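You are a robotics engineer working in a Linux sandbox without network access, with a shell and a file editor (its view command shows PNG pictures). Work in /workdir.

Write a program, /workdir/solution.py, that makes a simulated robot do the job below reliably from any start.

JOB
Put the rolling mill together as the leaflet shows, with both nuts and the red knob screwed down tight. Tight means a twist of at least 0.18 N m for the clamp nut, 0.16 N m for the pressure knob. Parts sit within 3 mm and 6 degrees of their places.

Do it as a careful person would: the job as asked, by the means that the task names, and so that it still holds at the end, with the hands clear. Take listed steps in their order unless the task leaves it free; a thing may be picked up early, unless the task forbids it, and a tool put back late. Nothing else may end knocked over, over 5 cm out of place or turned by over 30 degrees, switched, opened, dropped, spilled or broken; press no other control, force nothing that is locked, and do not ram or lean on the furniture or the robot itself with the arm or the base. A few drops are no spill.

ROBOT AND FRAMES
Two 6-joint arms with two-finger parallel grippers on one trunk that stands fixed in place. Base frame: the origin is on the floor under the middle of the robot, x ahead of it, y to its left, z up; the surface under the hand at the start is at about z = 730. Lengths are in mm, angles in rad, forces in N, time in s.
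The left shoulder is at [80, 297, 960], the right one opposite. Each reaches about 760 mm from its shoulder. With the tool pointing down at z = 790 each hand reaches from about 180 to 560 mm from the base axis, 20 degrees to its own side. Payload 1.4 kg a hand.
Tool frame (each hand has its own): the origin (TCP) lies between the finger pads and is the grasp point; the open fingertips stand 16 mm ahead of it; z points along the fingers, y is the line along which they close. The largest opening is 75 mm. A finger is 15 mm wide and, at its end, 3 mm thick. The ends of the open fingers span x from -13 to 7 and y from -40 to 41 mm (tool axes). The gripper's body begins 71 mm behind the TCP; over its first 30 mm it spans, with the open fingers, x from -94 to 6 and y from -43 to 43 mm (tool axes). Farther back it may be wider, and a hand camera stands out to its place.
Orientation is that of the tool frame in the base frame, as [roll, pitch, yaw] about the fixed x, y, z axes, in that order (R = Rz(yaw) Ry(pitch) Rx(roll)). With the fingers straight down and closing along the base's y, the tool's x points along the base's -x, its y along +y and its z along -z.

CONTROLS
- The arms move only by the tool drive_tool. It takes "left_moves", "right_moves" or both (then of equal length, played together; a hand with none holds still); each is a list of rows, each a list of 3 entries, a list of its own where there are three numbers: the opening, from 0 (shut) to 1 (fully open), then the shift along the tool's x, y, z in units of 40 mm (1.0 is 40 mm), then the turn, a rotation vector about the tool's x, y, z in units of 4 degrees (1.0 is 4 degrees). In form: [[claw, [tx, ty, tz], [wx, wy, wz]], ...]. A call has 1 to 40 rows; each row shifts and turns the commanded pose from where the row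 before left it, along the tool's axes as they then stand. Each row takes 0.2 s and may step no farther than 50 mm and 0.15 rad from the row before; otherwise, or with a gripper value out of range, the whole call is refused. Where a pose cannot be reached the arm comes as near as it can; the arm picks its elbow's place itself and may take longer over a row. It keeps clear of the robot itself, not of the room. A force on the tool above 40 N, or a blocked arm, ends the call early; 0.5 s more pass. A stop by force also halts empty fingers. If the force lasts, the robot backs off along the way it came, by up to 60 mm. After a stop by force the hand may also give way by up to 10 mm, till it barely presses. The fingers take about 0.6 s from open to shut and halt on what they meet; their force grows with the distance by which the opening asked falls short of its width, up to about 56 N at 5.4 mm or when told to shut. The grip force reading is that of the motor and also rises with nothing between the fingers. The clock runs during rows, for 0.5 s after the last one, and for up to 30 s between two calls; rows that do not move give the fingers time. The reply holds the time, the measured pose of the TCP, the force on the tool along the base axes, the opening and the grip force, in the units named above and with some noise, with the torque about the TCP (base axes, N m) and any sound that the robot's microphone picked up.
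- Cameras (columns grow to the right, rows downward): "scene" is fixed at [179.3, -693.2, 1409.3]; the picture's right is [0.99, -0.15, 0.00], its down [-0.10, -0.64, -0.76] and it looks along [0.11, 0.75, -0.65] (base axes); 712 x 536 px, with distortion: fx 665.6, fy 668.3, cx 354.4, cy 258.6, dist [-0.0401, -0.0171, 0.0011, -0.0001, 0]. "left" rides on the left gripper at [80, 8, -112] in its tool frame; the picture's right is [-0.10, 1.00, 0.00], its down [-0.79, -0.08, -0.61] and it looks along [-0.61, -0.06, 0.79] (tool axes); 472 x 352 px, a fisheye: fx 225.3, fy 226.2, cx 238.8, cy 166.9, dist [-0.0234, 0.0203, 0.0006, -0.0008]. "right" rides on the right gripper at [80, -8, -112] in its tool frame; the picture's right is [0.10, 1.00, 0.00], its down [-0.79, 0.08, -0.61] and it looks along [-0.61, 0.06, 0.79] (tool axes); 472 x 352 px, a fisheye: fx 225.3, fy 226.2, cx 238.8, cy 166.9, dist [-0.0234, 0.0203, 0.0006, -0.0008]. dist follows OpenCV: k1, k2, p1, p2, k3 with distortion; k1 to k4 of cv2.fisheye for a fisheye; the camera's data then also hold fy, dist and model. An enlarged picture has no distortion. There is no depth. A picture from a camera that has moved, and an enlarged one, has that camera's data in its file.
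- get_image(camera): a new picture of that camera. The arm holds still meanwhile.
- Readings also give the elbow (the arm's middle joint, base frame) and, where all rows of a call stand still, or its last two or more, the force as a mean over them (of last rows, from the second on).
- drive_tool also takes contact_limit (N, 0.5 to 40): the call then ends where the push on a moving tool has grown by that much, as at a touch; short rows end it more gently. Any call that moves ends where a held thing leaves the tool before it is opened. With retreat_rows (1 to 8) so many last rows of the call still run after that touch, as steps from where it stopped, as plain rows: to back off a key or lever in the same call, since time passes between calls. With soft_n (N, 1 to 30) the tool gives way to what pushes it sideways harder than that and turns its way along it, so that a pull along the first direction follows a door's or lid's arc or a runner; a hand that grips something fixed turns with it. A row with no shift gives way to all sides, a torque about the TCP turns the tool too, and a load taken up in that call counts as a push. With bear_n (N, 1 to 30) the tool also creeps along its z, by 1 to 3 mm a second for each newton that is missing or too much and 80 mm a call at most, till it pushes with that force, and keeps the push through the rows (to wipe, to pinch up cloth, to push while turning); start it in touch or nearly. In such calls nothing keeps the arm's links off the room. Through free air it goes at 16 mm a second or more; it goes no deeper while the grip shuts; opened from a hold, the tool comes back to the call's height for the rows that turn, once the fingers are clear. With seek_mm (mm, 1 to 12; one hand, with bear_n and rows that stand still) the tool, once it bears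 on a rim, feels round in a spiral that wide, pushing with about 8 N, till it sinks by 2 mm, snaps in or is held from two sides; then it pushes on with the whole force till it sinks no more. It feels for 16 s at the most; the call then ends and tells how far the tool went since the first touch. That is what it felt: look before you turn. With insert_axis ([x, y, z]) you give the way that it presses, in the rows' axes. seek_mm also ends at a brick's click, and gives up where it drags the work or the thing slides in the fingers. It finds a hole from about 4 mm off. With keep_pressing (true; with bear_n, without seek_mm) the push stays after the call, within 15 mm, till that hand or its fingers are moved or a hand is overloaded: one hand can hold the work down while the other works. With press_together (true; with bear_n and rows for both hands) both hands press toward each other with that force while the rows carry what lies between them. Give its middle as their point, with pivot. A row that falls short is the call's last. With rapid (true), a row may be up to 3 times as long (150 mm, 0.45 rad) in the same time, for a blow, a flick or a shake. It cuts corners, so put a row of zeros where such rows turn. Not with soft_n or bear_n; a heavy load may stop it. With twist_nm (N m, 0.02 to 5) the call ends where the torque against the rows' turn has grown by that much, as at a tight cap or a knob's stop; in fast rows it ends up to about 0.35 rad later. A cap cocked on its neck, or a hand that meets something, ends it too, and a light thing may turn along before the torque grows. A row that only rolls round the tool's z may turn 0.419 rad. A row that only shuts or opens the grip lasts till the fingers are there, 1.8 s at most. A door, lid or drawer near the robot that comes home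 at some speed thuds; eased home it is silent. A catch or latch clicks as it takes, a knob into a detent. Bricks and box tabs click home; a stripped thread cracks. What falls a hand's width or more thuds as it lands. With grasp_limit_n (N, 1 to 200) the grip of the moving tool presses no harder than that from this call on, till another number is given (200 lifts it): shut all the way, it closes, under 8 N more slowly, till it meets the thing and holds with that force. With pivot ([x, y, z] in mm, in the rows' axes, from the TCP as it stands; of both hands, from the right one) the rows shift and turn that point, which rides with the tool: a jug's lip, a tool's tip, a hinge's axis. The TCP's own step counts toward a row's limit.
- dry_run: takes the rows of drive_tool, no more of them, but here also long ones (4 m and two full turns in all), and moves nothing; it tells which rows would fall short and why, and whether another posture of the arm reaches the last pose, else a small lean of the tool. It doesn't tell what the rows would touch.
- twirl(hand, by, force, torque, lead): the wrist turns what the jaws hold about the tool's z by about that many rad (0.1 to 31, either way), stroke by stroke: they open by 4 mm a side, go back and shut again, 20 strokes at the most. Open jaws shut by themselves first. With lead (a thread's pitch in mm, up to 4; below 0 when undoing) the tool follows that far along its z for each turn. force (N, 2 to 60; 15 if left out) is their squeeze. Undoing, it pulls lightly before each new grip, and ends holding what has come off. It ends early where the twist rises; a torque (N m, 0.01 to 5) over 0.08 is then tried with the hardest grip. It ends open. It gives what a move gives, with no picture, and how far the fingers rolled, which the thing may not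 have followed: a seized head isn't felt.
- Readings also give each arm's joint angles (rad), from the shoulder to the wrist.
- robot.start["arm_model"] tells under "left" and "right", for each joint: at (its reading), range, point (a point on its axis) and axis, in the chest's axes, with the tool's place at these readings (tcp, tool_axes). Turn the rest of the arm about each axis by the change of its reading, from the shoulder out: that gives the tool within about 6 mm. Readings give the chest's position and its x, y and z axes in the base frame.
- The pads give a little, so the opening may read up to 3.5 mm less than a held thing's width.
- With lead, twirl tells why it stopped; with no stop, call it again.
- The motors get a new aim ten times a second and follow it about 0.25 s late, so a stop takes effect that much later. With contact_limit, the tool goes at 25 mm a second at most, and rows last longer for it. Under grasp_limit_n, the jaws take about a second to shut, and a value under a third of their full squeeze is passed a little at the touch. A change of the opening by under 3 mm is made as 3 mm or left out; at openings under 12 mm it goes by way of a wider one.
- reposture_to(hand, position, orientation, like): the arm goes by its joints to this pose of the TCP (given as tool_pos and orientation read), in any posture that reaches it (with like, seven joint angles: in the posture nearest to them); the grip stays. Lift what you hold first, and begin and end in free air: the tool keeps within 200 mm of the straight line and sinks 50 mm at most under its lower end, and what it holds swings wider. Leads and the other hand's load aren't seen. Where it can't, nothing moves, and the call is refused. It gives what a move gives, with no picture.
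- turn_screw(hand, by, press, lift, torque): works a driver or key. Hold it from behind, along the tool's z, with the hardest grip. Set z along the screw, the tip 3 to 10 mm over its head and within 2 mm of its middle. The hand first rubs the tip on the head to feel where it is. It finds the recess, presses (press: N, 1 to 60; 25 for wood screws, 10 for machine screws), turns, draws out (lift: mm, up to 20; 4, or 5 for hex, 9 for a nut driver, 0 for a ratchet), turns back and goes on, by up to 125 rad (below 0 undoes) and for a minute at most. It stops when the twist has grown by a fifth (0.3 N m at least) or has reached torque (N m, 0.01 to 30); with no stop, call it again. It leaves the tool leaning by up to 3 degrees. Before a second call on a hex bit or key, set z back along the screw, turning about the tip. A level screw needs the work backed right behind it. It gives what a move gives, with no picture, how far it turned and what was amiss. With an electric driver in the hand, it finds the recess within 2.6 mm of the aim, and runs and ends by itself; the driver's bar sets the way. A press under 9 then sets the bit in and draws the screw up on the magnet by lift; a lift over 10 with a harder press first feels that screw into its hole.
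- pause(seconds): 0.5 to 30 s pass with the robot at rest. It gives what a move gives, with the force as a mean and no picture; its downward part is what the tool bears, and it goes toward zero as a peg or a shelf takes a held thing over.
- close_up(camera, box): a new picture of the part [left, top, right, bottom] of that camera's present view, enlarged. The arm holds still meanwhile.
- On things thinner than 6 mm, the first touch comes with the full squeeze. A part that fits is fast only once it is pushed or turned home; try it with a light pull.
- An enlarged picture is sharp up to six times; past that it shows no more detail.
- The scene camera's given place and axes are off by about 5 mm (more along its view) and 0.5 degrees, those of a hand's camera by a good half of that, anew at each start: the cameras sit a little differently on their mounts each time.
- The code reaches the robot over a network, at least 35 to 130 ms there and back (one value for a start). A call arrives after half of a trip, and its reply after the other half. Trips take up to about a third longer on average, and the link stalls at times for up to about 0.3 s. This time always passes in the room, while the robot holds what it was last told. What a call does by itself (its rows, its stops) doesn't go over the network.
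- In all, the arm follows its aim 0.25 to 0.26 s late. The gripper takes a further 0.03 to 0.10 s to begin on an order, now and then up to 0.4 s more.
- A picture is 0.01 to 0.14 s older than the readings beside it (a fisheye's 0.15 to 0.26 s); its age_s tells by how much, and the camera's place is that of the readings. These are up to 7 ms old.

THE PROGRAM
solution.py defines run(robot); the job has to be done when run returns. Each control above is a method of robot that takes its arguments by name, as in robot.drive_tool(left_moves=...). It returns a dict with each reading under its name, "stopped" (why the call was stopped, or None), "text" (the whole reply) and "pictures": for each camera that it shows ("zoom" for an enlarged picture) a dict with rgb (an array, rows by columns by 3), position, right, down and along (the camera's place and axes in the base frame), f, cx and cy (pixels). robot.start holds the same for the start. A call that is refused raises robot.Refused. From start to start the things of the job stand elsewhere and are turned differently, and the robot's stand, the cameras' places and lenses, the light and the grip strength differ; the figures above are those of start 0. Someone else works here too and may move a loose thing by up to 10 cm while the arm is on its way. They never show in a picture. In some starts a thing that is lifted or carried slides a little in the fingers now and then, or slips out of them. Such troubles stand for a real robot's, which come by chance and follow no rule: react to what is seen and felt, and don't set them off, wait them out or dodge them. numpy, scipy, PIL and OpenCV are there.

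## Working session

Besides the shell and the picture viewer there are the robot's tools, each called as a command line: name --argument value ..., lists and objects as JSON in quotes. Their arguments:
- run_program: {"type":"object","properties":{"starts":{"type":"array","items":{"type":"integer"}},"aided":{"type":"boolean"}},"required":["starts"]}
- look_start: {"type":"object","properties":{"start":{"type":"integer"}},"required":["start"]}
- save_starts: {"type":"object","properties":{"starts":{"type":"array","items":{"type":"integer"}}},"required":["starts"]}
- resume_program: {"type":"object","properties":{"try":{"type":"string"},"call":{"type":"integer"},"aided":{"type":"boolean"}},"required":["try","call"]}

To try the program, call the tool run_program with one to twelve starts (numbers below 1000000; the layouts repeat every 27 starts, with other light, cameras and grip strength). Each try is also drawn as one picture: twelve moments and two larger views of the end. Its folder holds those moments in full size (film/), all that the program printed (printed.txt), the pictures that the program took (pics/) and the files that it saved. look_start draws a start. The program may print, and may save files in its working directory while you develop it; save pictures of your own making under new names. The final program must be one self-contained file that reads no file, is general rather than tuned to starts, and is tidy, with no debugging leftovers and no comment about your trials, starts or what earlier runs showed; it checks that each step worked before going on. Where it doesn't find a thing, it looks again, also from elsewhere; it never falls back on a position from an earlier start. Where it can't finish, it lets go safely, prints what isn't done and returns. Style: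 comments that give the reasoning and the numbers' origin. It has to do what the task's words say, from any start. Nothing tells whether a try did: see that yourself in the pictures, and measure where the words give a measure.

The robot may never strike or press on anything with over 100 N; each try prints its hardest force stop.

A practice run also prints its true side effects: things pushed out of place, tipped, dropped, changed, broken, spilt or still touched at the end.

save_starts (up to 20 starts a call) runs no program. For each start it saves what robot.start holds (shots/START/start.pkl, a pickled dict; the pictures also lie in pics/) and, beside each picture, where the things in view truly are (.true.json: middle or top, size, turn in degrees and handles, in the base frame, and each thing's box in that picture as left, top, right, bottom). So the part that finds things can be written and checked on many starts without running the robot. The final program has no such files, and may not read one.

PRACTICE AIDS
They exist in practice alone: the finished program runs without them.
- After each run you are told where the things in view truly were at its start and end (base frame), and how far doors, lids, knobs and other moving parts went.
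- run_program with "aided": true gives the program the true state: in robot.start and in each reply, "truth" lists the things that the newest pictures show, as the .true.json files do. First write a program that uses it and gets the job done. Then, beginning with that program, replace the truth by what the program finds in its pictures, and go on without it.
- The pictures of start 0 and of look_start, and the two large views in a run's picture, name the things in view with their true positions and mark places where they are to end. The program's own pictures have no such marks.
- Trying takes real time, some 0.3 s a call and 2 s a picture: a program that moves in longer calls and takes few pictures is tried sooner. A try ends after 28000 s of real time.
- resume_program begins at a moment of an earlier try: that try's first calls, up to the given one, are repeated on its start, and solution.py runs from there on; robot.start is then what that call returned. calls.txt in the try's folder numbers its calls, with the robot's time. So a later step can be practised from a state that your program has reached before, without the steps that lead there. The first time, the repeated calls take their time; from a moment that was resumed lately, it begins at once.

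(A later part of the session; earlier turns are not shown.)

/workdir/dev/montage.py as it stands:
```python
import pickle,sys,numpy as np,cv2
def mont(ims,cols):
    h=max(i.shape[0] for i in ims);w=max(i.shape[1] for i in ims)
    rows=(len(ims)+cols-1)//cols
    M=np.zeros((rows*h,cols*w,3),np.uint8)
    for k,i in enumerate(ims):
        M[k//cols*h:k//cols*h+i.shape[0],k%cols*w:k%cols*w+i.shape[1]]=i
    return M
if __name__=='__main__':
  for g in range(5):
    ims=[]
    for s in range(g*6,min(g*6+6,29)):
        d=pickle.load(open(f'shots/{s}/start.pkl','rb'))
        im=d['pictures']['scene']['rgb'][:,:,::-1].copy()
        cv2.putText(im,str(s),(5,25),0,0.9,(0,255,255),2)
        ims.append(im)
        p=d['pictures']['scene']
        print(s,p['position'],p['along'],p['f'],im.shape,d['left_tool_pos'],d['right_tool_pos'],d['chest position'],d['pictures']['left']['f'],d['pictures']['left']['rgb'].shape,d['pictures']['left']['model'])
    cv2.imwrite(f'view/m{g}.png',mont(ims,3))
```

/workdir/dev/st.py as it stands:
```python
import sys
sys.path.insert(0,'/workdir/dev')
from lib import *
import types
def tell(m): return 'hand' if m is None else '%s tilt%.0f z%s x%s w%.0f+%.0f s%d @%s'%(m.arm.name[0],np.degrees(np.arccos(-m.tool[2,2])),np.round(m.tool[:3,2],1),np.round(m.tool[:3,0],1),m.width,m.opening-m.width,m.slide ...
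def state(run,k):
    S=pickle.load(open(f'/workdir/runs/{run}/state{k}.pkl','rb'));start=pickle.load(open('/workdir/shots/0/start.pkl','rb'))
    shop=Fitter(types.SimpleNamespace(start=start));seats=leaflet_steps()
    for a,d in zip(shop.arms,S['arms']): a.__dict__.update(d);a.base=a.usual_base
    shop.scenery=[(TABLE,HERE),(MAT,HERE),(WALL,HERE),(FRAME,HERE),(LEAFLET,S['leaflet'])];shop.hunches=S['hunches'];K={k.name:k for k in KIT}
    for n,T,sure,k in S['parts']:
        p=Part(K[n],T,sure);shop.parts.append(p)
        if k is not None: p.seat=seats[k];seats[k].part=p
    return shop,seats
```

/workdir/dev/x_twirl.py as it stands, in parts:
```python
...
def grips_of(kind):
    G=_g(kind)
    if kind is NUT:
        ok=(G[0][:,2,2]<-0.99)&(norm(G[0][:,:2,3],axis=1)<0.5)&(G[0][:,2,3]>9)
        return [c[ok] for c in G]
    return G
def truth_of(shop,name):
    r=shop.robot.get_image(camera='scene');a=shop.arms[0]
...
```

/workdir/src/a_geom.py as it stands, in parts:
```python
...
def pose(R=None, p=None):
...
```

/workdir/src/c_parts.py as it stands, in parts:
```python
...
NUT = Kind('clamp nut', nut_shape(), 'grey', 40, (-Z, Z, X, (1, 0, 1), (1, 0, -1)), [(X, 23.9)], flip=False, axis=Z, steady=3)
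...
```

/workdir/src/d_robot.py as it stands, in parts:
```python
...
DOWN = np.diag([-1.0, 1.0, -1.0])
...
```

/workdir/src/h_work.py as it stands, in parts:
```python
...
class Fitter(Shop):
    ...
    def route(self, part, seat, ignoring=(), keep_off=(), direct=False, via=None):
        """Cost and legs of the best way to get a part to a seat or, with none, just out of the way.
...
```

```bash
cd /workdir; cat src/a_geom.py src/b_view.py
```

```text
import collections
import contextlib
import functools
import itertools
import math

import cv2
import numpy as np
from scipy.optimize import least_squares
from scipy.spatial import ConvexHull, cKDTree
from scipy.spatial.distance import cdist

# ----------------------------------------------------------------------------------------------
# Rigid motions.  A pose is a 4x4 matrix in mm; rot_x, rot_y and rot_z take degrees.
# ----------------------------------------------------------------------------------------------

X, Y, Z = np.eye(3)
norm = np.linalg.norm


def unit(v):
    return np.asarray(v, float) / norm(v)


def rot(vector):
    """Rotation matrix of a rotation vector (rad)."""
    return cv2.Rodrigues(np.asarray(vector, float))[0]


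def rotvec(R):
    """Rotation vector of a rotation matrix; exact also for very small turns."""
    w = np.array([R[2, 1] - R[1, 2], R[0, 2] - R[2, 0], R[1, 0] - R[0, 1]]) / 2
    s, c = norm(w), (R[0, 0] + R[1, 1] + R[2, 2] - 1) / 2
    if c < -0.99:
        return cv2.Rodrigues(np.ascontiguousarray(R[:3, :3]))[0].ravel()
    return w * (math.atan2(s, c) / s) if s > 1e-12 else w


def rot_x(deg):
    return rot(X * math.radians(deg))


def rot_y(deg):
    return rot(Y * math.radians(deg))


def rot_z(deg):
    return rot(Z * math.radians(deg))


def swing(a, b):
    """The least rotation that takes direction a to direction b."""
    a, b = unit(a), unit(b)
    w = np.cross(a, b)
    if norm(w) < 1e-9:
        return np.eye(3) if a @ b > 0 else rot(math.pi * unit(np.cross(a, [0.36, 0.48, 0.8])))
    return rot(unit(w) * math.atan2(norm(w), a @ b))


def pose(R=None, p=None):
    T = np.eye(4)
    if R is not None:
        T[:3, :3] = R
    if p is not None:
        T[:3, 3] = p
    return T


def inv(T):
    return pose(T[:3, :3].T, -T[:3, :3].T @ T[:3, 3])


def apply(T, points):
    return np.asarray(points) @ T[:3, :3].T + T[:3, 3]


def shifted(T, by):
    return pose(T[:3, :3], T[:3, 3] + by)


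def turned(T, R, about):
    return pose(R @ T[:3, :3], about + R @ (T[:3, 3] - about))


def gap(A, B):
    """Distance (mm) and angle (degrees) between two poses."""
    return norm(A[:3, 3] - B[:3, 3]), math.degrees(norm(rotvec(A[:3, :3].T @ B[:3, :3])))


def between(A, B, s):
    return pose(A[:3, :3] @ rot(s * rotvec(A[:3, :3].T @ B[:3, :3])), A[:3, 3] + s * (B[:3, 3] - A[:3, 3]))


# ----------------------------------------------------------------------------------------------
# Shapes: unions of convex pieces, with the edges that a camera can see on them.
# ----------------------------------------------------------------------------------------------

def box(x0, x1, y0, y1, z0, z1):
    return np.array(list(itertools.product((x0, x1), (y0, y1), (z0, z1))), float)


def lathe(profile, axis=2, at=(0, 0, 0), sides=24):
    """Convex body of revolution about y or z from (radius, place along the axis) pairs."""
    a = np.arange(sides) * 2 * np.pi / sides
    rings = np.vstack([np.c_[r * np.cos(a), r * np.sin(a), np.full(sides, h)] for r, h in profile])
    return (rings[:, [0, 2, 1]] if axis == 1 else rings) + at


def prism(outline, y0, y1):
    """Convex outline in the x-z plane, drawn out along y."""
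    return np.array([(x, y, z) for x, z in outline for y in (y0, y1)], float)


def walls(x0, x1, y0, y1, z0, z1, thick):
    return [box(x0, x0 + thick, y0, y1, z0, z1), box(x1 - thick, x1, y0, y1, z0, z1),
            box(x0 + thick, x1 - thick, y0, y0 + thick, z0, z1), box(x0 + thick, x1 - thick, y1 - thick, y1, z0, z1)]


def circle(radius, centre, normal):
    """A line drawn on a face (the rim of a hole): its points and the face's normal."""
    return lathe([(radius, 0)]) @ swing(Z, normal).T + centre, np.asarray(normal, float)


class Shape:
    def __init__(self, pieces, lines=(), step=1.5):
        self.pieces, self.lines, planes, edges = [], list(lines), [], []
        for points in pieces:
            hull = ConvexHull(points)
            eq = hull.equations
            self.pieces.append(points[hull.vertices])
            planes.append(eq[np.unique(np.round(eq, 5) + 0.0, axis=0, return_index=True)[1]])
            for i, (corners, others) in enumerate(zip(hull.simplices, hull.neighbors)):
                for k, j in enumerate(others):
                    if i < j and eq[i, :3] @ eq[j, :3] < 0.9999:
                        edges.append((points[corners[k - 1]], points[corners[k - 2]], eq[i, :3], eq[j, :3]))
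        self.first = np.cumsum([0] + [len(p) for p in planes[:-1]])
        self.planes = np.vstack(planes).astype(np.float32)
        self.corners = np.vstack(self.pieces)
        self.hull = self.corners[ConvexHull(self.corners).vertices]
        self.low, self.high = self.corners.min(0), self.corners.max(0)
        self.middle = (self.low + self.high) / 2
        self.radius = norm(self.hull - self.middle, axis=1).max()
        edges += [(a, b, n, n) for loop, n in lines for a, b in zip(loop, np.roll(loop, 1, 0))]
        self._sample_edges(edges, step)
        self.sketches = {}

    def _sample_edges(self, edges, step):
        rows = []
        for a, b, n1, n2 in edges:
            length = norm(b - a)
            n = max(1, round(length / step))
            rows += [np.r_[a + (b - a) * (i + 0.5) / n, (b - a) / length, n1, n2, length / n] for i in range(n)]
        rows = np.array(rows)
        point, along, n1, n2 = rows[:, :3], rows[:, 3:6], rows[:, 6:9], rows[:, 9:12]
        # Where pieces join, an edge may be buried or lie in a flat face: see how much of a small
        # ring round it is inside the body.  Half means flat, all means buried.
        a = (np.arange(24) + 0.5) * np.pi / 12
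        side = np.cross(along, n1)
        filled = np.mean([self.distance(point + 0.1 * (np.cos(t) * n1 + np.sin(t) * side)) < 1e-3 for t in a], 0)
        bend = (n1 * n2).sum(1)
        drawn, rounded = bend > 0.9999, (bend > 0.93) & (bend <= 0.9999)
        keep = np.where(drawn | rounded, filled < 0.55, (abs(filled - 0.5) > 0.05) & (filled < 0.9))
        keep &= ~rounded | (self.distance(point + 0.1 * (n1 + n2)) > 0.05)
        self.point, self.along, self.n1, self.n2 = point[keep], along[keep], n1[keep], n2[keep]
        self.length, self.rounded = rows[keep, 12], rounded[keep]

    def distance(self, points):
        """Signed distance to the body; a little too small off its edges and corners."""
        d = self.planes[:, :3] @ np.asarray(points, np.float32).T + self.planes[:, 3:]
        return np.maximum.reduceat(d, self.first).min(0)

    def skin(self):
        """Points about 4 mm apart all over the body, for telling how near it comes to other things."""
        grid = np.stack(np.meshgrid(*(np.linspace(a + 0.2, b - 0.2, 2 + int((b - a) / 5))
                                      for a, b in zip(self.low, self.high))), -1).reshape(-1, 3)
        points = np.vstack([self.corners, self.point, grid[abs(self.distance(grid) + 1.5) < 1.5]])
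        return points[np.unique(np.floor(points / 4), axis=0, return_index=True)[1]]

    def hides(self, eye, points, slack=0.03):
        """Which of the points the body hides from the eye (both in the body's frame)."""
        ray = points - eye
        t = np.clip(ray @ (self.middle - eye) / (ray * ray).sum(1), 0, 1)
        near = np.flatnonzero(norm(eye + ray * t[:, None] - self.middle, axis=1) < self.radius)
        hidden = np.zeros(len(points), bool)
        if len(near):
            height = (self.planes[:, :3] @ eye + self.planes[:, 3] + slack).astype(np.float32)[:, None]
            rate = self.planes[:, :3] @ ray[near].T.astype(np.float32) + np.float32(1e-9)
            with np.errstate(divide='ignore', invalid='ignore'):
                t = -height / rate
            enter = np.maximum.reduceat(np.where(rate < 0, t, 0), self.first)
            leave = np.minimum.reduceat(np.where(rate > 0, t, 1), self.first)
            hidden[near] = (enter < np.minimum(leave, 1)).any(0)
        return hidden

    def seen_edges(self, eye, limit=400):
        """Edge samples that the eye sees, and whether each lies on an outline."""
        sight = eye - self.point
        f1, f2 = (self.n1 * sight).sum(1) > 0, (self.n2 * sight).sum(1) > 0
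        index = np.flatnonzero(np.where(self.rounded, f1 != f2, f1 | f2))
        if len(index) > 2 * limit:
            index = index[np.linspace(0, len(index) - 1, 2 * limit).astype(int)]
        index = index[~self.hides(eye, self.point[index])]
        return index, f1[index] != f2[index]

    def sketch(self, direction):
        """The look from afar, kept for directions 10 degrees apart: points on edges, the same a step along
        their edges and points spread over the outline's area; then that edge length and that area."""
        key = tuple(np.round(6 * direction).astype(int))
        if key not in self.sketches:
            sight = unit(np.add(key, 0.01))
            eye = self.middle + 400 * sight
            index, outline = self.seen_edges(eye, 10000)
            total = np.cumsum(self.length[index] * np.where(outline, 1, 0.6) * norm(np.cross(self.along[index], sight), axis=1))
            index = index[np.searchsorted(total, (np.arange(80) + 0.5) * total[-1] / 80)]
            across = np.linspace(-self.radius, self.radius, 30)
            grid = self.middle + np.array([(a, b, 0) for a in across for b in across]) @ swing(Z, sight).T
            grid = grid[self.hides(eye, 2 * grid - eye)]
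            inner = grid[np.linspace(0, len(grid) - 1, 80).astype(int)]
            self.sketches[key] = (np.vstack([self.point[index], self.point[index] + self.along[index], inner]),
                                  total[-1], len(grid) * (across[1] - across[0]) ** 2)
        return self.sketches[key]


# ----------------------------------------------------------------------------------------------
# Pictures, and fitting a shape's edges to them.
# ----------------------------------------------------------------------------------------------

def camera_pose(picture):
    u, _, vt = np.linalg.svd(np.array([picture['right'], picture['down'], picture['along']]).T)
    return pose(u @ vt, picture['position'])


class View:
    """An enlarged (so undistorted) picture, where it was taken from, and what blocks its sight."""

    def __init__(self, picture, T=None):
        self.rgb = picture['rgb']
        self.T = camera_pose(picture) if T is None else T
        self.f, self.centre = picture['f'], np.array([picture['cx'], picture['cy']])
        self.size = np.array(self.rgb.shape[1::-1])
        self.blockers, self.maps = [], {}

    def move(self, by):
        self.T, self.blockers = by @ self.T, [(shape, by @ T) for shape, T in self.blockers]

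    def slopes(self):
        """Gradients of the three colours, as shares of the brightness nearby so that dark parts count too."""
        smooth = cv2.GaussianBlur(self.rgb.astype(np.float32), (0, 0), 0.9)
        level = cv2.GaussianBlur(smooth, (0, 0), 4) + 30
        return [cv2.Sobel(smooth, cv2.CV_32F, *d, scale=0.125) / level for d in ((1, 0), (0, 1))]

    def crests(self):
        """Weight and direction of edges, thinned to one pixel so that a strong one does not count as several."""
        gx, gy = self.slopes
        xx, yy, xy = (cv2.blur((a * b).mean(2), (3, 3)) for a, b in ((gx, gx), (gy, gy), (gx, gy)))
        strength = np.sqrt(np.hypot(xx - yy, 2 * xy))
        angle = np.arctan2(2 * xy, xx - yy) / 2
        u, v = np.meshgrid(*(np.arange(n, dtype=np.float32) for n in self.size))
        c, s = np.cos(angle), np.sin(angle)
        beside = np.maximum(*(cv2.remap(strength, u + k * c, v + k * s, cv2.INTER_LINEAR) for k in (-1, 1)))
        return edge_weight(strength) * (beside <= strength), angle

    def project(self, points):
        x = (points - self.T[:3, 3]) @ self.T[:3, :3]
        return self.f * x[..., :2] / np.maximum(x[..., 2:], 1e-3) + self.centre

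    def ray(self, pixel):
        d = (np.asarray(pixel, float) - self.centre) / self.f
        return np.concatenate([d, np.ones(d.shape[:-1] + (1,))], -1) @ self.T[:3, :3].T

    def on_level(self, pixel, z):
        d = self.ray(pixel)
        return self.T[:3, 3] + d * (z - self.T[2, 3]) / d[..., 2:]

    def scale(self, point):
        """Pixels per mm at a point."""
        return self.f / max((point - self.T[:3, 3]) @ self.T[:3, 2], 1.0)

    def shows(self, points, border=3, blockers=None):
        pixel = self.project(points)
        ok = ((pixel > border) & (pixel < self.size - 1 - border)).all(1)
        for shape, T in self.blockers if blockers is None else blockers:
            back = inv(T)
            if ok.any():
                ok[ok] = ~shape.hides(apply(back, self.T[:3, 3]), apply(back, points[ok]))
        return ok

    def edges(self, shape, T, limit=400):
        """The shape's edge samples in sight: index, outline flag, pixel, unit normal, length in pixels."""
        index, outline = shape.seen_edges(apply(inv(T), self.T[:3, 3]), limit)
        points = apply(T, shape.point[index])
        pixel = self.project(points)
        way = self.project(points + 0.1 * shape.along[index] @ T[:3, :3].T) - pixel
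        stretch = norm(way, axis=1) + 1e-9
        ok = self.shows(points) & (stretch > 0.02 * self.scale(T[:3, 3]))
        normal = np.c_[-way[:, 1], way[:, 0]] / stretch[:, None]
        return index[ok], outline[ok], pixel[ok], normal[ok], (10 * stretch * shape.length[index])[ok]

    def profile(self, pixel, normal, offsets):
        """Strength of edges that run square to each normal, at the given offsets along it."""
        at = (pixel[:, None] + normal[:, None] * offsets[None, :, None]).astype(np.float32)
        gx, gy = (cv2.remap(g, at[..., 0], at[..., 1], cv2.INTER_LINEAR) for g in self.slopes)
        nx, ny = normal[:, 0, None, None], normal[:, 1, None, None]
        across, along = ((gx * nx + gy * ny) ** 2).mean(2), ((gy * nx - gx * ny) ** 2).mean(2)
        return np.sqrt(np.maximum(across - 3 * along, 0))

    def peaks(self, pixel, normal, reach, count=4):
        """Offsets and weights of the strongest edges within reach of each sample."""
        step = 0.7 if reach < 8 else 1.0
        offsets = np.arange(-math.ceil(reach / step) - 1, math.ceil(reach / step) + 2) * step
        g = self.profile(pixel, normal, offsets)
        left, mid, right = g[:, :-2], g[:, 1:-1], g[:, 2:]
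        height = np.where((mid > left) & (mid >= right), mid, 0)
        place = offsets[1:-1] + step * np.clip(0.5 * (left - right) / np.minimum(left - 2 * mid + right, -1e-9), -1, 1)
        best = np.argsort(-height, axis=1)[:, :count]
        return np.take_along_axis(place, best, 1), edge_weight(np.take_along_axis(height, best, 1))


def edge_weight(slope):
    """0 for grain (slopes under about 0.005 a pixel), 1 for a clear edge."""
    return slope ** 2 / (slope ** 2 + 0.012 ** 2)


def stiffness(mm, degrees, axes=np.eye(3)):
    """Inverse covariance of a pose (shift, then turn) that is known this well along these axes."""
    both = np.kron(np.eye(2), axes)
    return both @ np.diag(1 / np.r_[np.ones(3) * mm, np.ones(3) * np.radians(degrees)] ** 2) @ both.T


def offset(T, reference):
    return np.r_[T[:3, 3] - reference[:3, 3], rotvec(T[:3, :3] @ reference[:3, :3].T)]


def nudged(T, step):
    return pose(rot(step[3:]) @ T[:3, :3], T[:3, 3] + step[:3])


def edge_terms(view, local, T, pixel, normal):
    """How far the samples lie along their normals from where they were, and that offset's Jacobian."""
    arm = local @ T[:3, :3].T
    x = (arm + T[:3, 3] - view.T[:3, 3]) @ view.T[:3, :3]
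    flat = x[:, :2] / x[:, 2:]
    moved = ((view.f * flat + view.centre - pixel) * normal).sum(1)
    pull = (view.f / x[:, 2:] * np.c_[normal, -(normal * flat).sum(1)]) @ view.T[:3, :3].T
    return moved, np.c_[pull, np.cross(arm, pull)]


def fit(shape, T, views, prior, reaches=(2.0, 1.0, 0.5), expected=None, limit=400):
    """Pose at which the shape's edges lie on the pictures' edges, and its inverse covariance.

    Each round looks for edges within a reach (mm) of the projected ones and solves with weights that
    fade with distance.  The prior ties the pose to the expected one where the pictures say little."""
    expected = T if expected is None else expected
    information = prior
    for reach in reaches:
        found = []
        for view in views:
            index, _, pixel, normal, length = view.edges(shape, T, limit)
            if len(index) > 4:
                pixels = max(2.5, reach * view.scale(T[:3, 3]))
                # Neighbouring samples share their errors, so about 12 pixels of edge count as one measure.
                found.append((view, shape.point[index], pixel, normal, np.minimum(length / 12, 1), pixels,
                              *view.peaks(pixel, normal, pixels)))
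        for width in (0.7, 0.5, 0.35, 0.25):
            information, pull = prior.copy(), -prior @ offset(T, expected)
            for view, local, pixel, normal, share, pixels, place, weight in found:
                moved, J = edge_terms(view, local, T, pixel, normal)
                miss = place - moved[:, None]
                sigma = max(0.8, width * pixels)
                like = weight * np.exp(-0.5 * (miss / sigma) ** 2)
                pick = like.argmax(1)[:, None]
                w = share * np.take_along_axis(like, pick, 1)[:, 0] / sigma ** 2
                information = information + (J.T * w) @ J
                pull += (J.T * w) @ np.take_along_axis(miss, pick, 1)[:, 0]
            T = nudged(T, np.linalg.solve(information, pull))
    return T, information


def edge_match(shape, T, view, slack=0.25):
    """Share of the shape's edge length in sight that has an edge within slack (mm), and that length in mm."""
    index, outline, pixel, normal, length = view.edges(shape, T)
    if len(index) < 5:
        return 0.0, 0.0
    scale = view.scale(T[:3, 3])
    sigma = max(0.9, slack * scale)
    place, weight = view.peaks(pixel, normal, 2 * sigma)
    like = (weight * np.exp(-0.5 * (place / sigma) ** 2)).max(1)
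    return np.average(like, weights=length * np.where(outline, 1, 0.6)), length.sum() / scale


def slide_into_place(shape, T, view, reach, rolls=(0,), count=1):
    """The best poses that differ from T by a turn of the camera: up to reach mm across the picture."""
    scale = view.scale(T[:3, 3])
    cell = max(2, round(reach * scale / 25))
    n = math.ceil(reach * scale / cell)
    maps = direction_maps(view, cell)
    eye, results = view.T[:3, 3], []
    for roll in rolls:
        rolled = turned(T, rot(unit(T[:3, 3] - eye) * math.radians(roll)), eye)
        _, outline, pixel, normal, length = view.edges(shape, rolled, 250)
        if len(pixel) > 4:
            score = sweep(maps, pixel / cell, normal, length * np.where(outline, 1, 0.6), n)
            tops = np.argwhere(score == cv2.dilate(score, np.ones((3, 3))))
            results += [(score[i, j], rolled, np.array([j - n, i - n]) * cell) for i, j in tops]
    results.sort(key=lambda r: -r[0])
    middle = view.project(T[:3, 3])
    return [turned(R, swing(view.ray(middle), view.ray(middle + d)), eye) for _, R, d in results[:count]]


DIRECTIONS = 12


def direction_maps(view, cell):
    """For each of 12 edge directions, how surely such an edge is near; one value per cell of pixels."""
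    if cell in view.maps:
        return view.maps[cell]
    weight, angle = view.crests
    shrink = np.array([[1 / cell, 0, 0], [0, 1 / cell, 0]])
    size = tuple(int(n / cell) + 1 for n in view.size)
    spread = np.ones((2 * round(cell / 2) + 1,) * 2)
    maps = []
    for k in range(DIRECTIONS):
        fits = weight * np.square(np.square(np.maximum(np.cos(2 * (angle - k * math.pi / DIRECTIONS)), 0)))
        small = cv2.warpAffine(cv2.dilate(fits.astype(np.float32), spread), shrink, size)
        maps.append(np.maximum(small, 0.6 * cv2.dilate(small, np.ones((3, 3)))))
    return view.maps.setdefault(cell, np.array(maps))


def sweep(maps, cells, normal, weight, n):
    """Mean of the direction maps under a set of edge samples, for all shifts of up to n cells."""
    k = np.round(np.arctan2(normal[:, 1], normal[:, 0]) * DIRECTIONS / np.pi).astype(int) % DIRECTIONS
    u, v = np.round(cells).astype(int).T
    padded = np.pad(maps, ((0, 0), (n + 1, n + 1), (n + 1, n + 1)))
    windows = np.lib.stride_tricks.sliding_window_view(padded, (2 * n + 1, 2 * n + 1), (1, 2))
    return np.tensordot((weight / weight.sum()).astype(np.float32), windows[k, v + 1, u + 1], 1)
```

```bash
cd /workdir; cat dev/lib.py dev/v.py dev/build.py; for s in 20; do grep -n -i -B6 -A3 "straight line" runs/020_start$s/log.txt | cut -c1-220; done; grep -h "verify\|STEP\|SETBACK\| end " runs/020_start*/log.txt | cut -c1-200
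```

```text
import sys,pickle,time,glob,json
sys.path.insert(0,'/workdir/dev')
import base as B
from montage import mont
for _f in sorted(glob.glob('/workdir/src/*.py')): exec(compile(open(_f).read(),_f,'exec'))
np.set_printoptions(precision=2,suppress=True,linewidth=170)
def draw(view,items,k=1,col=(255,0,255),blockers=False):
    im=cv2.resize(view.rgb[:,:,::-1],None,fx=k,fy=k,interpolation=cv2.INTER_CUBIC)
    keep=view.blockers
    if not blockers: view.blockers=[]
    for it in items:
        px=view.edges(it[0],it[1],3000)[2]
        for (u,v) in (px+.5)*k-.5: cv2.circle(im,(int(u*16),int(v*16)),8,it[2] if len(it)>2 else col,-1,cv2.LINE_AA,4)
    view.blockers=keep
    return im
def label(im,t): cv2.putText(im,str(t),(3,14),0,.5,(0,255,255),1);return im
def out(ims,cols,name='a'): cv2.imwrite(f'/workdir/view/{name}.png',mont(ims,cols))
def unpack(d):
    v=View(dict(rgb=cv2.imdecode(d['png'],1),f=d['f'],cx=d['centre'][0],cy=d['centre'][1]),d['T'])
    v.blockers=list(zip([GRIPPER_BODY,FINGERS[-1],FINGERS[1]],d['blockers']));v.arm=d['arm'];return v
def survey(s,run='01[45]'):
    S=pickle.load(open(glob.glob(f'/workdir/runs/{run}_start{s}/survey.pkl')[-1],'rb'));return [unpack(d) for d in S['views']]
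import sys,cv2
sys.path.insert(0,'/workdir/dev')
from montage import mont
run=sys.argv[1];ims=[cv2.imread(f'/workdir/runs/{run}/v/{n}.jpg') for n in sys.argv[2:]]
cv2.imwrite('/workdir/view/a.png',mont(ims,min(3,len(ims))))
import glob,sys
s=''.join(open(f).read() for f in sorted(glob.glob('/workdir/src/*.py')))
for extra in sys.argv[1:]: s+='\n\n'+open(f'/workdir/dev/{extra}.py').read()
compile(s,'solution.py','exec');open('/workdir/solution.py','w').write(s)
13-c107 fit #6 0.89 736.50 [ 0.1 -0.8  2.2 -0.1 -0.3 -0.2]
14-c107 near [6.6 1.4 6.1]
15-c108 SAG left None [-605.0, 1211.0, 552.0, 1058.0, 71.0, 418.0] [1.7, -10.3, 2.0, -4.1, 1.7, 0.9]
16-c109 fit #7 0.89 718.48 [ 0.2  0.  -0.4  0.   0.1  0.1]
17-c109 near [1.8 1.  0.5]
18-c110 width 51.20 51.80
19:c111 SETBACK the left arm cannot follow a straight line there
20-c111 route gear guard hand > l tilt15 x[ 0.   1.  -0.3] w52+16 s0 @[  0. -75.  83.]
21-c113 fit #8 0.82 721.40 [-0.4 -0.1 -0.3  0.1 -0.1  0.5]
22-c114 bearing #9 0.78 585.06 [-0.5 -2.1  1.2 -0.1 -0.1 -0.2]
c88 STEP 9 gear guard real 173 cpu 40 sim 203 {'drive_tool': 88, 'close_up': 21}
c131 end [ 0.2  0.5  0.6 -0.6 -0.4  0.2]
c136 verify 0.97 257.20 [ 0.3  1.1 -0.8 -0.1 -0.1  0. ]
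c136 STEP 11 feed rest real 273 cpu 50 sim 326 {'drive_tool': 164, 'close_up': 33}
c173 end [ 0.1  0.7  1.2  0.7 -0.   0.6]
c178 verify 0.78 345.67 [ 0.1  0.3 -0.8 -0.   0.  -3.1]
c178 STEP 12 bridge plate real 354 cpu 61 sim 414 {'drive_tool': 223, 'close_up': 45}
c210 end [ 0.4  0.   1.5 -0.2 -0.1 -0.1]
c215 verify 0.86 449.00 [-0.3  0.7  0.5 -0.   0.   3.1]
c215 STEP 13 clamp nut real 422 cpu 65 sim 488 {'drive_tool': 279, 'close_up': 54}
c85 STEP 9 gear guard real 167 cpu 38 sim 200 {'drive_tool': 85, 'close_up': 21}
c124 end [-0.7 -0.3  0.9 -0.3  0.   0.1]
c129 verify 0.95 314.47 [-0.7  0.3 -0.4  0.5  0.1 -0.1]
c129 STEP 11 feed rest real 257 cpu 47 sim 319 {'drive_tool': 154, 'close_up': 32}
c164 end [0.1 0.4 2.  0.5 0.2 0.6]
c169 verify 0.88 417.06 [ 1.2  0.3 -2.   0.4 -0.4  0.3]
c169 STEP 12 bridge plate real 332 cpu 55 sim 401 {'drive_tool': 212, 'close_up': 42}
c197 end [ 0.   0.3  1.  -0.  -0.5  0.7]
c202 verify 0.87 459.60 [-0.1  0.3 -0.6  0.4  0.   0.8]
c202 STEP 13 clamp nut real 398 cpu 58 sim 464 {'drive_tool': 267, 'close_up': 50}
c94 STEP 9 gear guard real 178 cpu 40 sim 220 {'drive_tool': 92, 'close_up': 23}
c111 SETBACK the left arm cannot follow a straight line there
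c142 end [-0.1 -3.9 -1.5 -1.5 -0.5  0.5]
c147 verify 0.91 151.87 [-0.2 -3.4 -3.4 -0.2 -0.4  0.7]
c147 STEP 11 feed rest real 289 cpu 50 sim 361 {'drive_tool': 179, 'close_up': 35}
c188 end [-0.2  0.2  3.9  0.4 -0.8 -0.2]
c193 verify 0.88 425.66 [ 1.1  0.3 -1.8  0.3 -0.3  0. ]
c193 STEP 12 bridge plate real 423 cpu 58 sim 454 {'drive_tool': 294, 'close_up': 47}
c222 end [-0.1  1.1 -0.2  0.1 -0.3  0.3]
c227 verify 0.85 418.75 [-0.4  0.3 -0.2  0.3 -0.   0.1]
c227 STEP 13 clamp nut real 483 cpu 63 sim 523 {'drive_tool': 341, 'close_up': 54}
c86 STEP 9 gear guard real 172 cpu 39 sim 196 {'drive_tool': 85, 'close_up': 21}
c133 end [-0.3  0.8  0.9 -0.7 -0.2 -0.4]
c138 verify 0.96 302.83 [-0.5  0.1 -2.9 -0.6  0.  -0.1]
c138 STEP 11 feed rest real 292 cpu 50 sim 333 {'drive_tool': 181, 'close_up': 34}
c169 end [ 0.2  0.6  3.   0.2 -0.1  0.4]
c174 verify 0.83 341.43 [-0.6  0.6 -3.1  2.1  0.6 -0. ]
c174 STEP 12 bridge plate real 367 cpu 60 sim 404 {'drive_tool': 237, 'close_up': 44}
c206 end [-0.5  0.6  0.3 -0.3  0.1  0.1]
c211 verify 0.88 422.92 [-0.5  0.2 -0.2  0.1  0.1 -0. ]
c211 STEP 13 clamp nut real 436 cpu 66 sim 479 {'drive_tool': 290, 'close_up': 52}
```

```bash
cd /workdir; python - <<'E'
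s=open('dev/x_twirl.py').read()
a=s.index("    if kind is NUT:");b=s.index("    return G\n")
s=s[:a]+"""    if kind is NUT:
        return [np.array([pose(DOWN,(0,0,z)) for z in (11.5,12.5)]),np.array([23.9,23.9]),np.array([1.0,1.2])]
"""+s[b:]
open('dev/x_twirl.py','w').write(s)
E
cat > /tmp/t.py <<'E'
import sys;sys.path.insert(0,'/workdir/dev')
from st import *
import lib
CFG={}
exec(open('/workdir/dev/x_twirl.py').read(),lib.__dict__)
for s in (21,1,2,20):
    shop,seats=state(f'020_start{s}',13)
    for p in shop.parts:
        if p.kind is NUT:
            c,legs=shop.route(p,seats[13]);print(s,p.T[:3,3].round(),p.T[2,:3].round(1),c,[tell(a)+' > '+tell(b) for a,b in legs])
E
OMP_NUM_THREADS=1 python /tmp/t.py; tail -3 runs/020_start21/calls.txt; python dev/build.py hook_dev
```

```text
21 [-116. -380.   -2.] [0.  0.1 1. ] 13.205082130432128 ['r tilt6 z[ 0.   0.1 -1. ] x[-0.   1.   0.1] w24+22 s0 @[-116. -381.   10.] > r tilt0 z[ 0.  0. -1.] x[-0.9  0.5  0. ] w24+22 s0 @[-110. -130.   20.]', 'l tilt0 z[ 0.  0. -1.] x[0.5 0.9 0. ] w24+22 s0 @[-110. -130.   20.] > l tilt0 z[ 0.  0. -1.] x[0.9 0.5 0. ] w24+16 s0 @[ 21. -44. 166.]']
21 [ 213. -365.   -2.] [-0.1  0.   1. ] inf []
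1 [83. 54.  8.] [-0.  0.  1.] 3.155366373062134 ['l tilt1 z[-0.  0. -1.] x[-0.7  0.8  0. ] w24+22 s0 @[83. 54. 21.] > l tilt0 z[ 0.  0. -1.] x[0.9 0.5 0. ] w24+16 s0 @[ 21. -44. 166.]']
1 [179. 156.  -0.] [-0. -0.  1.] 3.281667423248291 ['l tilt2 z[-0. -0. -1.] x[-0.9 -0.4  0. ] w24+22 s0 @[179. 156.  12.] > l tilt0 z[ 0.  0. -1.] x[0.9 0.5 0. ] w24+16 s0 @[ 21. -44. 166.]']
2 [115.  43.   8.] [0. 0. 1.] 13.440825653076171 ['l tilt3 z[ 0.  0. -1.] x[-0.3 -1.  -0. ] w24+22 s0 @[115.  43.  20.] > l tilt0 z[ 0.  0. -1.] x[1.  0.3 0. ] w24+22 s0 @[ -40. -160.   20.]', 'r tilt0 z[ 0.  0. -1.] x[-0.7  0.7  0. ] w24+22 s0 @[ -40. -160.   19.] > r tilt0 z[ 0.  0. -1.] x[-0.3  1.   0. ] w24+16 s0 @[ 21. -44. 164.]']
2 [ 202. -130.   -3.] [-0.   0.1  1. ] inf []
20 [153. -23.  -0.] [-0.1  0.   1. ] inf []
20 [ 201. -136.   -2.] [-0.1  0.  -1. ] inf []
209 479.0 s drive_tool
210 479.1 s close_up
211 479.2 s close_up
```

```bash
cd /workdir; cat > dev/cfg.json <<'E'
{"last":14,"skip":[0,1,2,3,4,5,6,7,8,10],"script":"/workdir/dev/x_twirl.py","text":0,
 "21":{"lead":1.0,"n":18},"1":{"lead":1.0,"n":14},"2":{"lead":1.0,"by":15,"opts":{"torque":0.3},"n":8},"20":{"lead":1.0,"by":3,"n":16}}
E
```

```text
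(no output)
```

resume_program --try "020_start1" --call 215 --aided true

```text
start 1: the program ran to its end; ended at 595 s after 41 calls; force stops 1, the hardest at 40 N; side effects: none; picture: runs/021_start1/film.png
truly, at the start (base frame, mm): short bearing block middle [382.0, 393.0, 748.0], turned -81.0 degrees; short bearing block middle [433.0, -41.0, 748.0], turned 95.0 degrees; tall bearing block middle [227.0, 33.0, 756.0], turned 89.0 degrees; tall bearing block middle [444.0, 196.0, 756.0], turned 58.0 degrees; plain roller middle [201.0, 277.0, 756.0], turned 73.0 degrees; dimpled roller middle [311.0, 296.0, 756.0], turned -90.0 degrees; pressure yoke middle [532.0, -322.0, 743.0], turned 31.0 degrees; bridge plate middle [316.0, -163.0, 752.0], turned -90.0 degrees; steel gear middle [590.0, -138.0, 747.0], turned -64.0 degrees; steel gear middle [297.0, -53.0, 756.0], turned 52.0 degrees; gear guard middle [401.0, -218.0, 789.0], turned -90.0 degrees; hand wheel middle [518.0, -6.0, 745.0], turned -180.0 degrees; feed rest middle [232.0, 113.0, 770.0], turned 65.0 degrees; clamp nut middle [434.0, 138.0, 746.0], turned 42.0 degrees; clamp nut middle [530.0, 241.0, 737.0], turned 178.0 degrees; pressure knob middle [432.0, -103.0, 752.0], turned 75.0 degrees
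truly, at the end (base frame, mm): short bearing block middle [382.0, 393.0, 748.0], turned -81.0 degrees; short bearing block middle [433.0, -41.0, 748.0], turned 95.0 degrees; tall bearing block middle [227.0, 33.0, 756.0], turned 89.0 degrees; tall bearing block middle [444.0, 196.0, 756.0], turned 58.0 degrees; plain roller middle [201.0, 277.0, 756.0], turned 73.0 degrees; dimpled roller middle [311.0, 296.0, 756.0], turned -90.0 degrees; pressure yoke middle [532.0, -322.0, 743.0], turned 31.0 degrees; bridge plate middle [351.0, 85.0, 866.0], turned -90.0 degrees; steel gear middle [590.0, -138.0, 747.0], turned -64.0 degrees; steel gear middle [297.0, -53.0, 756.0], turned 52.0 degrees; gear guard middle [352.0, 13.0, 801.0], turned -90.0 degrees; hand wheel middle [518.0, -6.0, 745.0], turned -180.0 degrees; feed rest middle [302.0, 84.0, 782.0], turned 91.0 degrees; clamp nut middle [373.0, 41.0, 884.0], turned -41.0 degrees; clamp nut middle [530.0, 241.0, 737.0], turned 178.0 degrees; pressure knob middle [432.0, -103.0, 752.0], turned 75.0 degrees
```

```bash
cd /workdir; ls runs/021_start1; cat runs/021_start1/printed.txt | tail; cut -c1-600 runs/021_start1/log.txt | tail -50
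```

```text
calls.txt
film
film.png
lens.pkl
log.txt
pics
printed.txt
solution.py
state13.pkl
state14.pkl
v
c0 resumed /workdir/runs/020_start1/state13.pkl 0.28
c0 STEP 13 clamp nut real 337 cpu 1 sim 0 {}
c4 inspect #1
c4 inspect #2
c4 found [83. 54.  8.] 31.63 [('clamp nut', array([82., 57., 10.]), array([-0.,  0.,  1.]))] 347
c4 route clamp nut l tilt1 x[-0.6  0.8  0. ] w24+22 s0 @[82. 56. 21.] > l tilt0 x[0.9 0.5 0. ] w24+16 s0 @[ 21. -44. 164.]
c6 fit #3 0.92 207.53 [ 0.2 -0.2  0.2 -0.2 -0.1 -0. ]
c8 fit #4 0.87 204.88 [ 0.4  0.6 -0.4 -0.1 -0.1 -0. ]
c8 near [0.4 1.6 3. ]
c10 fit #5 0.91 202.35 [-0.1 -0.7 -0.5 -0.1 -0.1 -0. ]
c10 near [0.5 0.6 3.7]
c11 SAG left None [-456.0, 878.0, 1460.0, 781.0, 1.0, -368.0] [2.0, 2.4, 2.5, -9.6, -5.1, 1.4]
c12 fit #6 0.92 202.15 [-0.2 -0.1  0.7  0.  -0.1 -0. ]
c12 near [0.5 0.8 1.9]
c13 width 22.30 23.90
c16 fit #7 0.89 173.32 [ 0.   0.2  0.4 -0.5  0.7  0. ]
c18 fit #8 0.91 173.04 [ 0.   0.   0.  -0.2 -0.5 -0. ]
c19 bearing #9 0.54 400.67 [ 1.3  2.3  3.4  0.1 -0.1  0. ]
c21 SAG left clamp nut [-797.0, 458.0, 1492.0, 1158.0, -10.0, -1752.0] [4.4, -7.6, 4.6, -9.3, -0.4, 1.6]
c22 fit #10 0.90 173.76 [-0.1 -0.  -0.2  0.  -0.2 -0. ]
c23 bearing #11 0.58 380.34 [-0.6 -2.5 -0.1 -0.1 -0.1 -0.1]
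c23 lined up [ 0.4  0.8  0.4  0.5 -0.1 -0.1] [ 3.1 -4.5  3.1 -6.1 -1.4  1.2]
c24 advance 9.44 [ 0.6  0.6  3.4 -0.  -0.2 -0. ]
c25 advance 9.44 [ 1.3  0.5  0.1 -0.1 -0.4  0.1]
c26 fit #12 0.92 173.01 [ 0.1  0.   0.2 -0.1  0.1 -0. ]
c27 bearing #13 0.56 405.22 [-0.1  0.5 -0.1 -0.1  0.1  0. ]
c27 end [ 1.2 -0.2 -0.2  0.  -0.3  0.1]
c29 fit #14 0.88 173.42 [ 0.1 -0.1 -0.3  0.3  0.6 -0. ]
c30 bearing #15 0.50 148.32 [-2.4  2.2 -1.3  0.5  0.  -0. ]
c30 pushed [ 3.6 -0.6  2.6 -0.5  0.3  0. ]
c32 fit #16 0.89 173.39 [-0.1  0.1  0.1 -0.1  0.1 -0. ]
c33 bearing #17 0.57 171.26 [ 0.6 -1.   0.3  0.1  0.2  0.1]
c33 pushed [-1.3  1.4 -1.4 -0.6 -0.2 -0.1]
c35 REPLY twirl 
chest axes: [[1.0, 0.0, 0.0], [0.0, 1.0, 0.0], [0.0, 0.0, 1.0]]
stops so far: 1, the hardest at 40 N
stopped: the force on the tool passed its limit at 40 N (the readings are from after the stop); the commanded pose is now the measured one
fingers rolled: 1.78
strokes: 4
c37 bearing #18 0.57 345.75 [ 2.  -1.2 -2.3 -0.6 -0.8 -0.5]
c38 fit #19 0.89 198.34 [ 4.3 -1.8 -5.3  0.8 -0.2  0. ]
c38 NUT [ 23.9 -44.5 147. ] [ 18.9 -45.5 149.3] [-0.8  0.4  1.6  1.   0.  -2. ] [{'name': 'clamp nut', 'centre': [373.0, 41.0, 884.0], 'size': [24.0, 24.0, 15.0], 'yaw': -41.0, 'tilt': 0, 'foot_top_z': [877.0, 892.0]}, {'name': 'clamp nut', 'centre': [530.0, 241.0, 737.0], 'size': [24.0, 24.0, 15.0], 'yaw': 178.0, 'tilt': 0, 'foot_top_z': [730.0, 745.0]}]
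c40 bearing #20 0.61 292.11 [0.6 1.3 0.1 0.1 0.1 0.1]
c41 fit #21 0.92 206.29 [ 2.6 -0.3 -4.8  0.1 -0.5 -0. ]
c41 verify 0.92 206.29 [ 2.6 -0.3 -4.8  0.  -0.  -1.8]
c41 STEP 14 clamp nut real 471 cpu 7 sim 594 {'drive_tool': 63, 'close_up': 12, 'twirl': 52, 'pause': 2}
```

```bash
cd /workdir; python dev/v.py 021_start1 10 12 14 16 19 21; cat runs/021_start1/calls.txt | tail -15
```

```text
242 543.4 s close_up
243 549.3 s drive_tool
244 549.4 s close_up
245 549.6 s close_up
246 553.0 s drive_tool
247 553.1 s close_up
248 553.4 s close_up
249 554.5 s drive_tool
250 590.6 s twirl
251 591.7 s pause
252 591.7 s close_up
253 591.9 s close_up
254 594.4 s drive_tool
255 594.4 s close_up
256 594.6 s close_up
```

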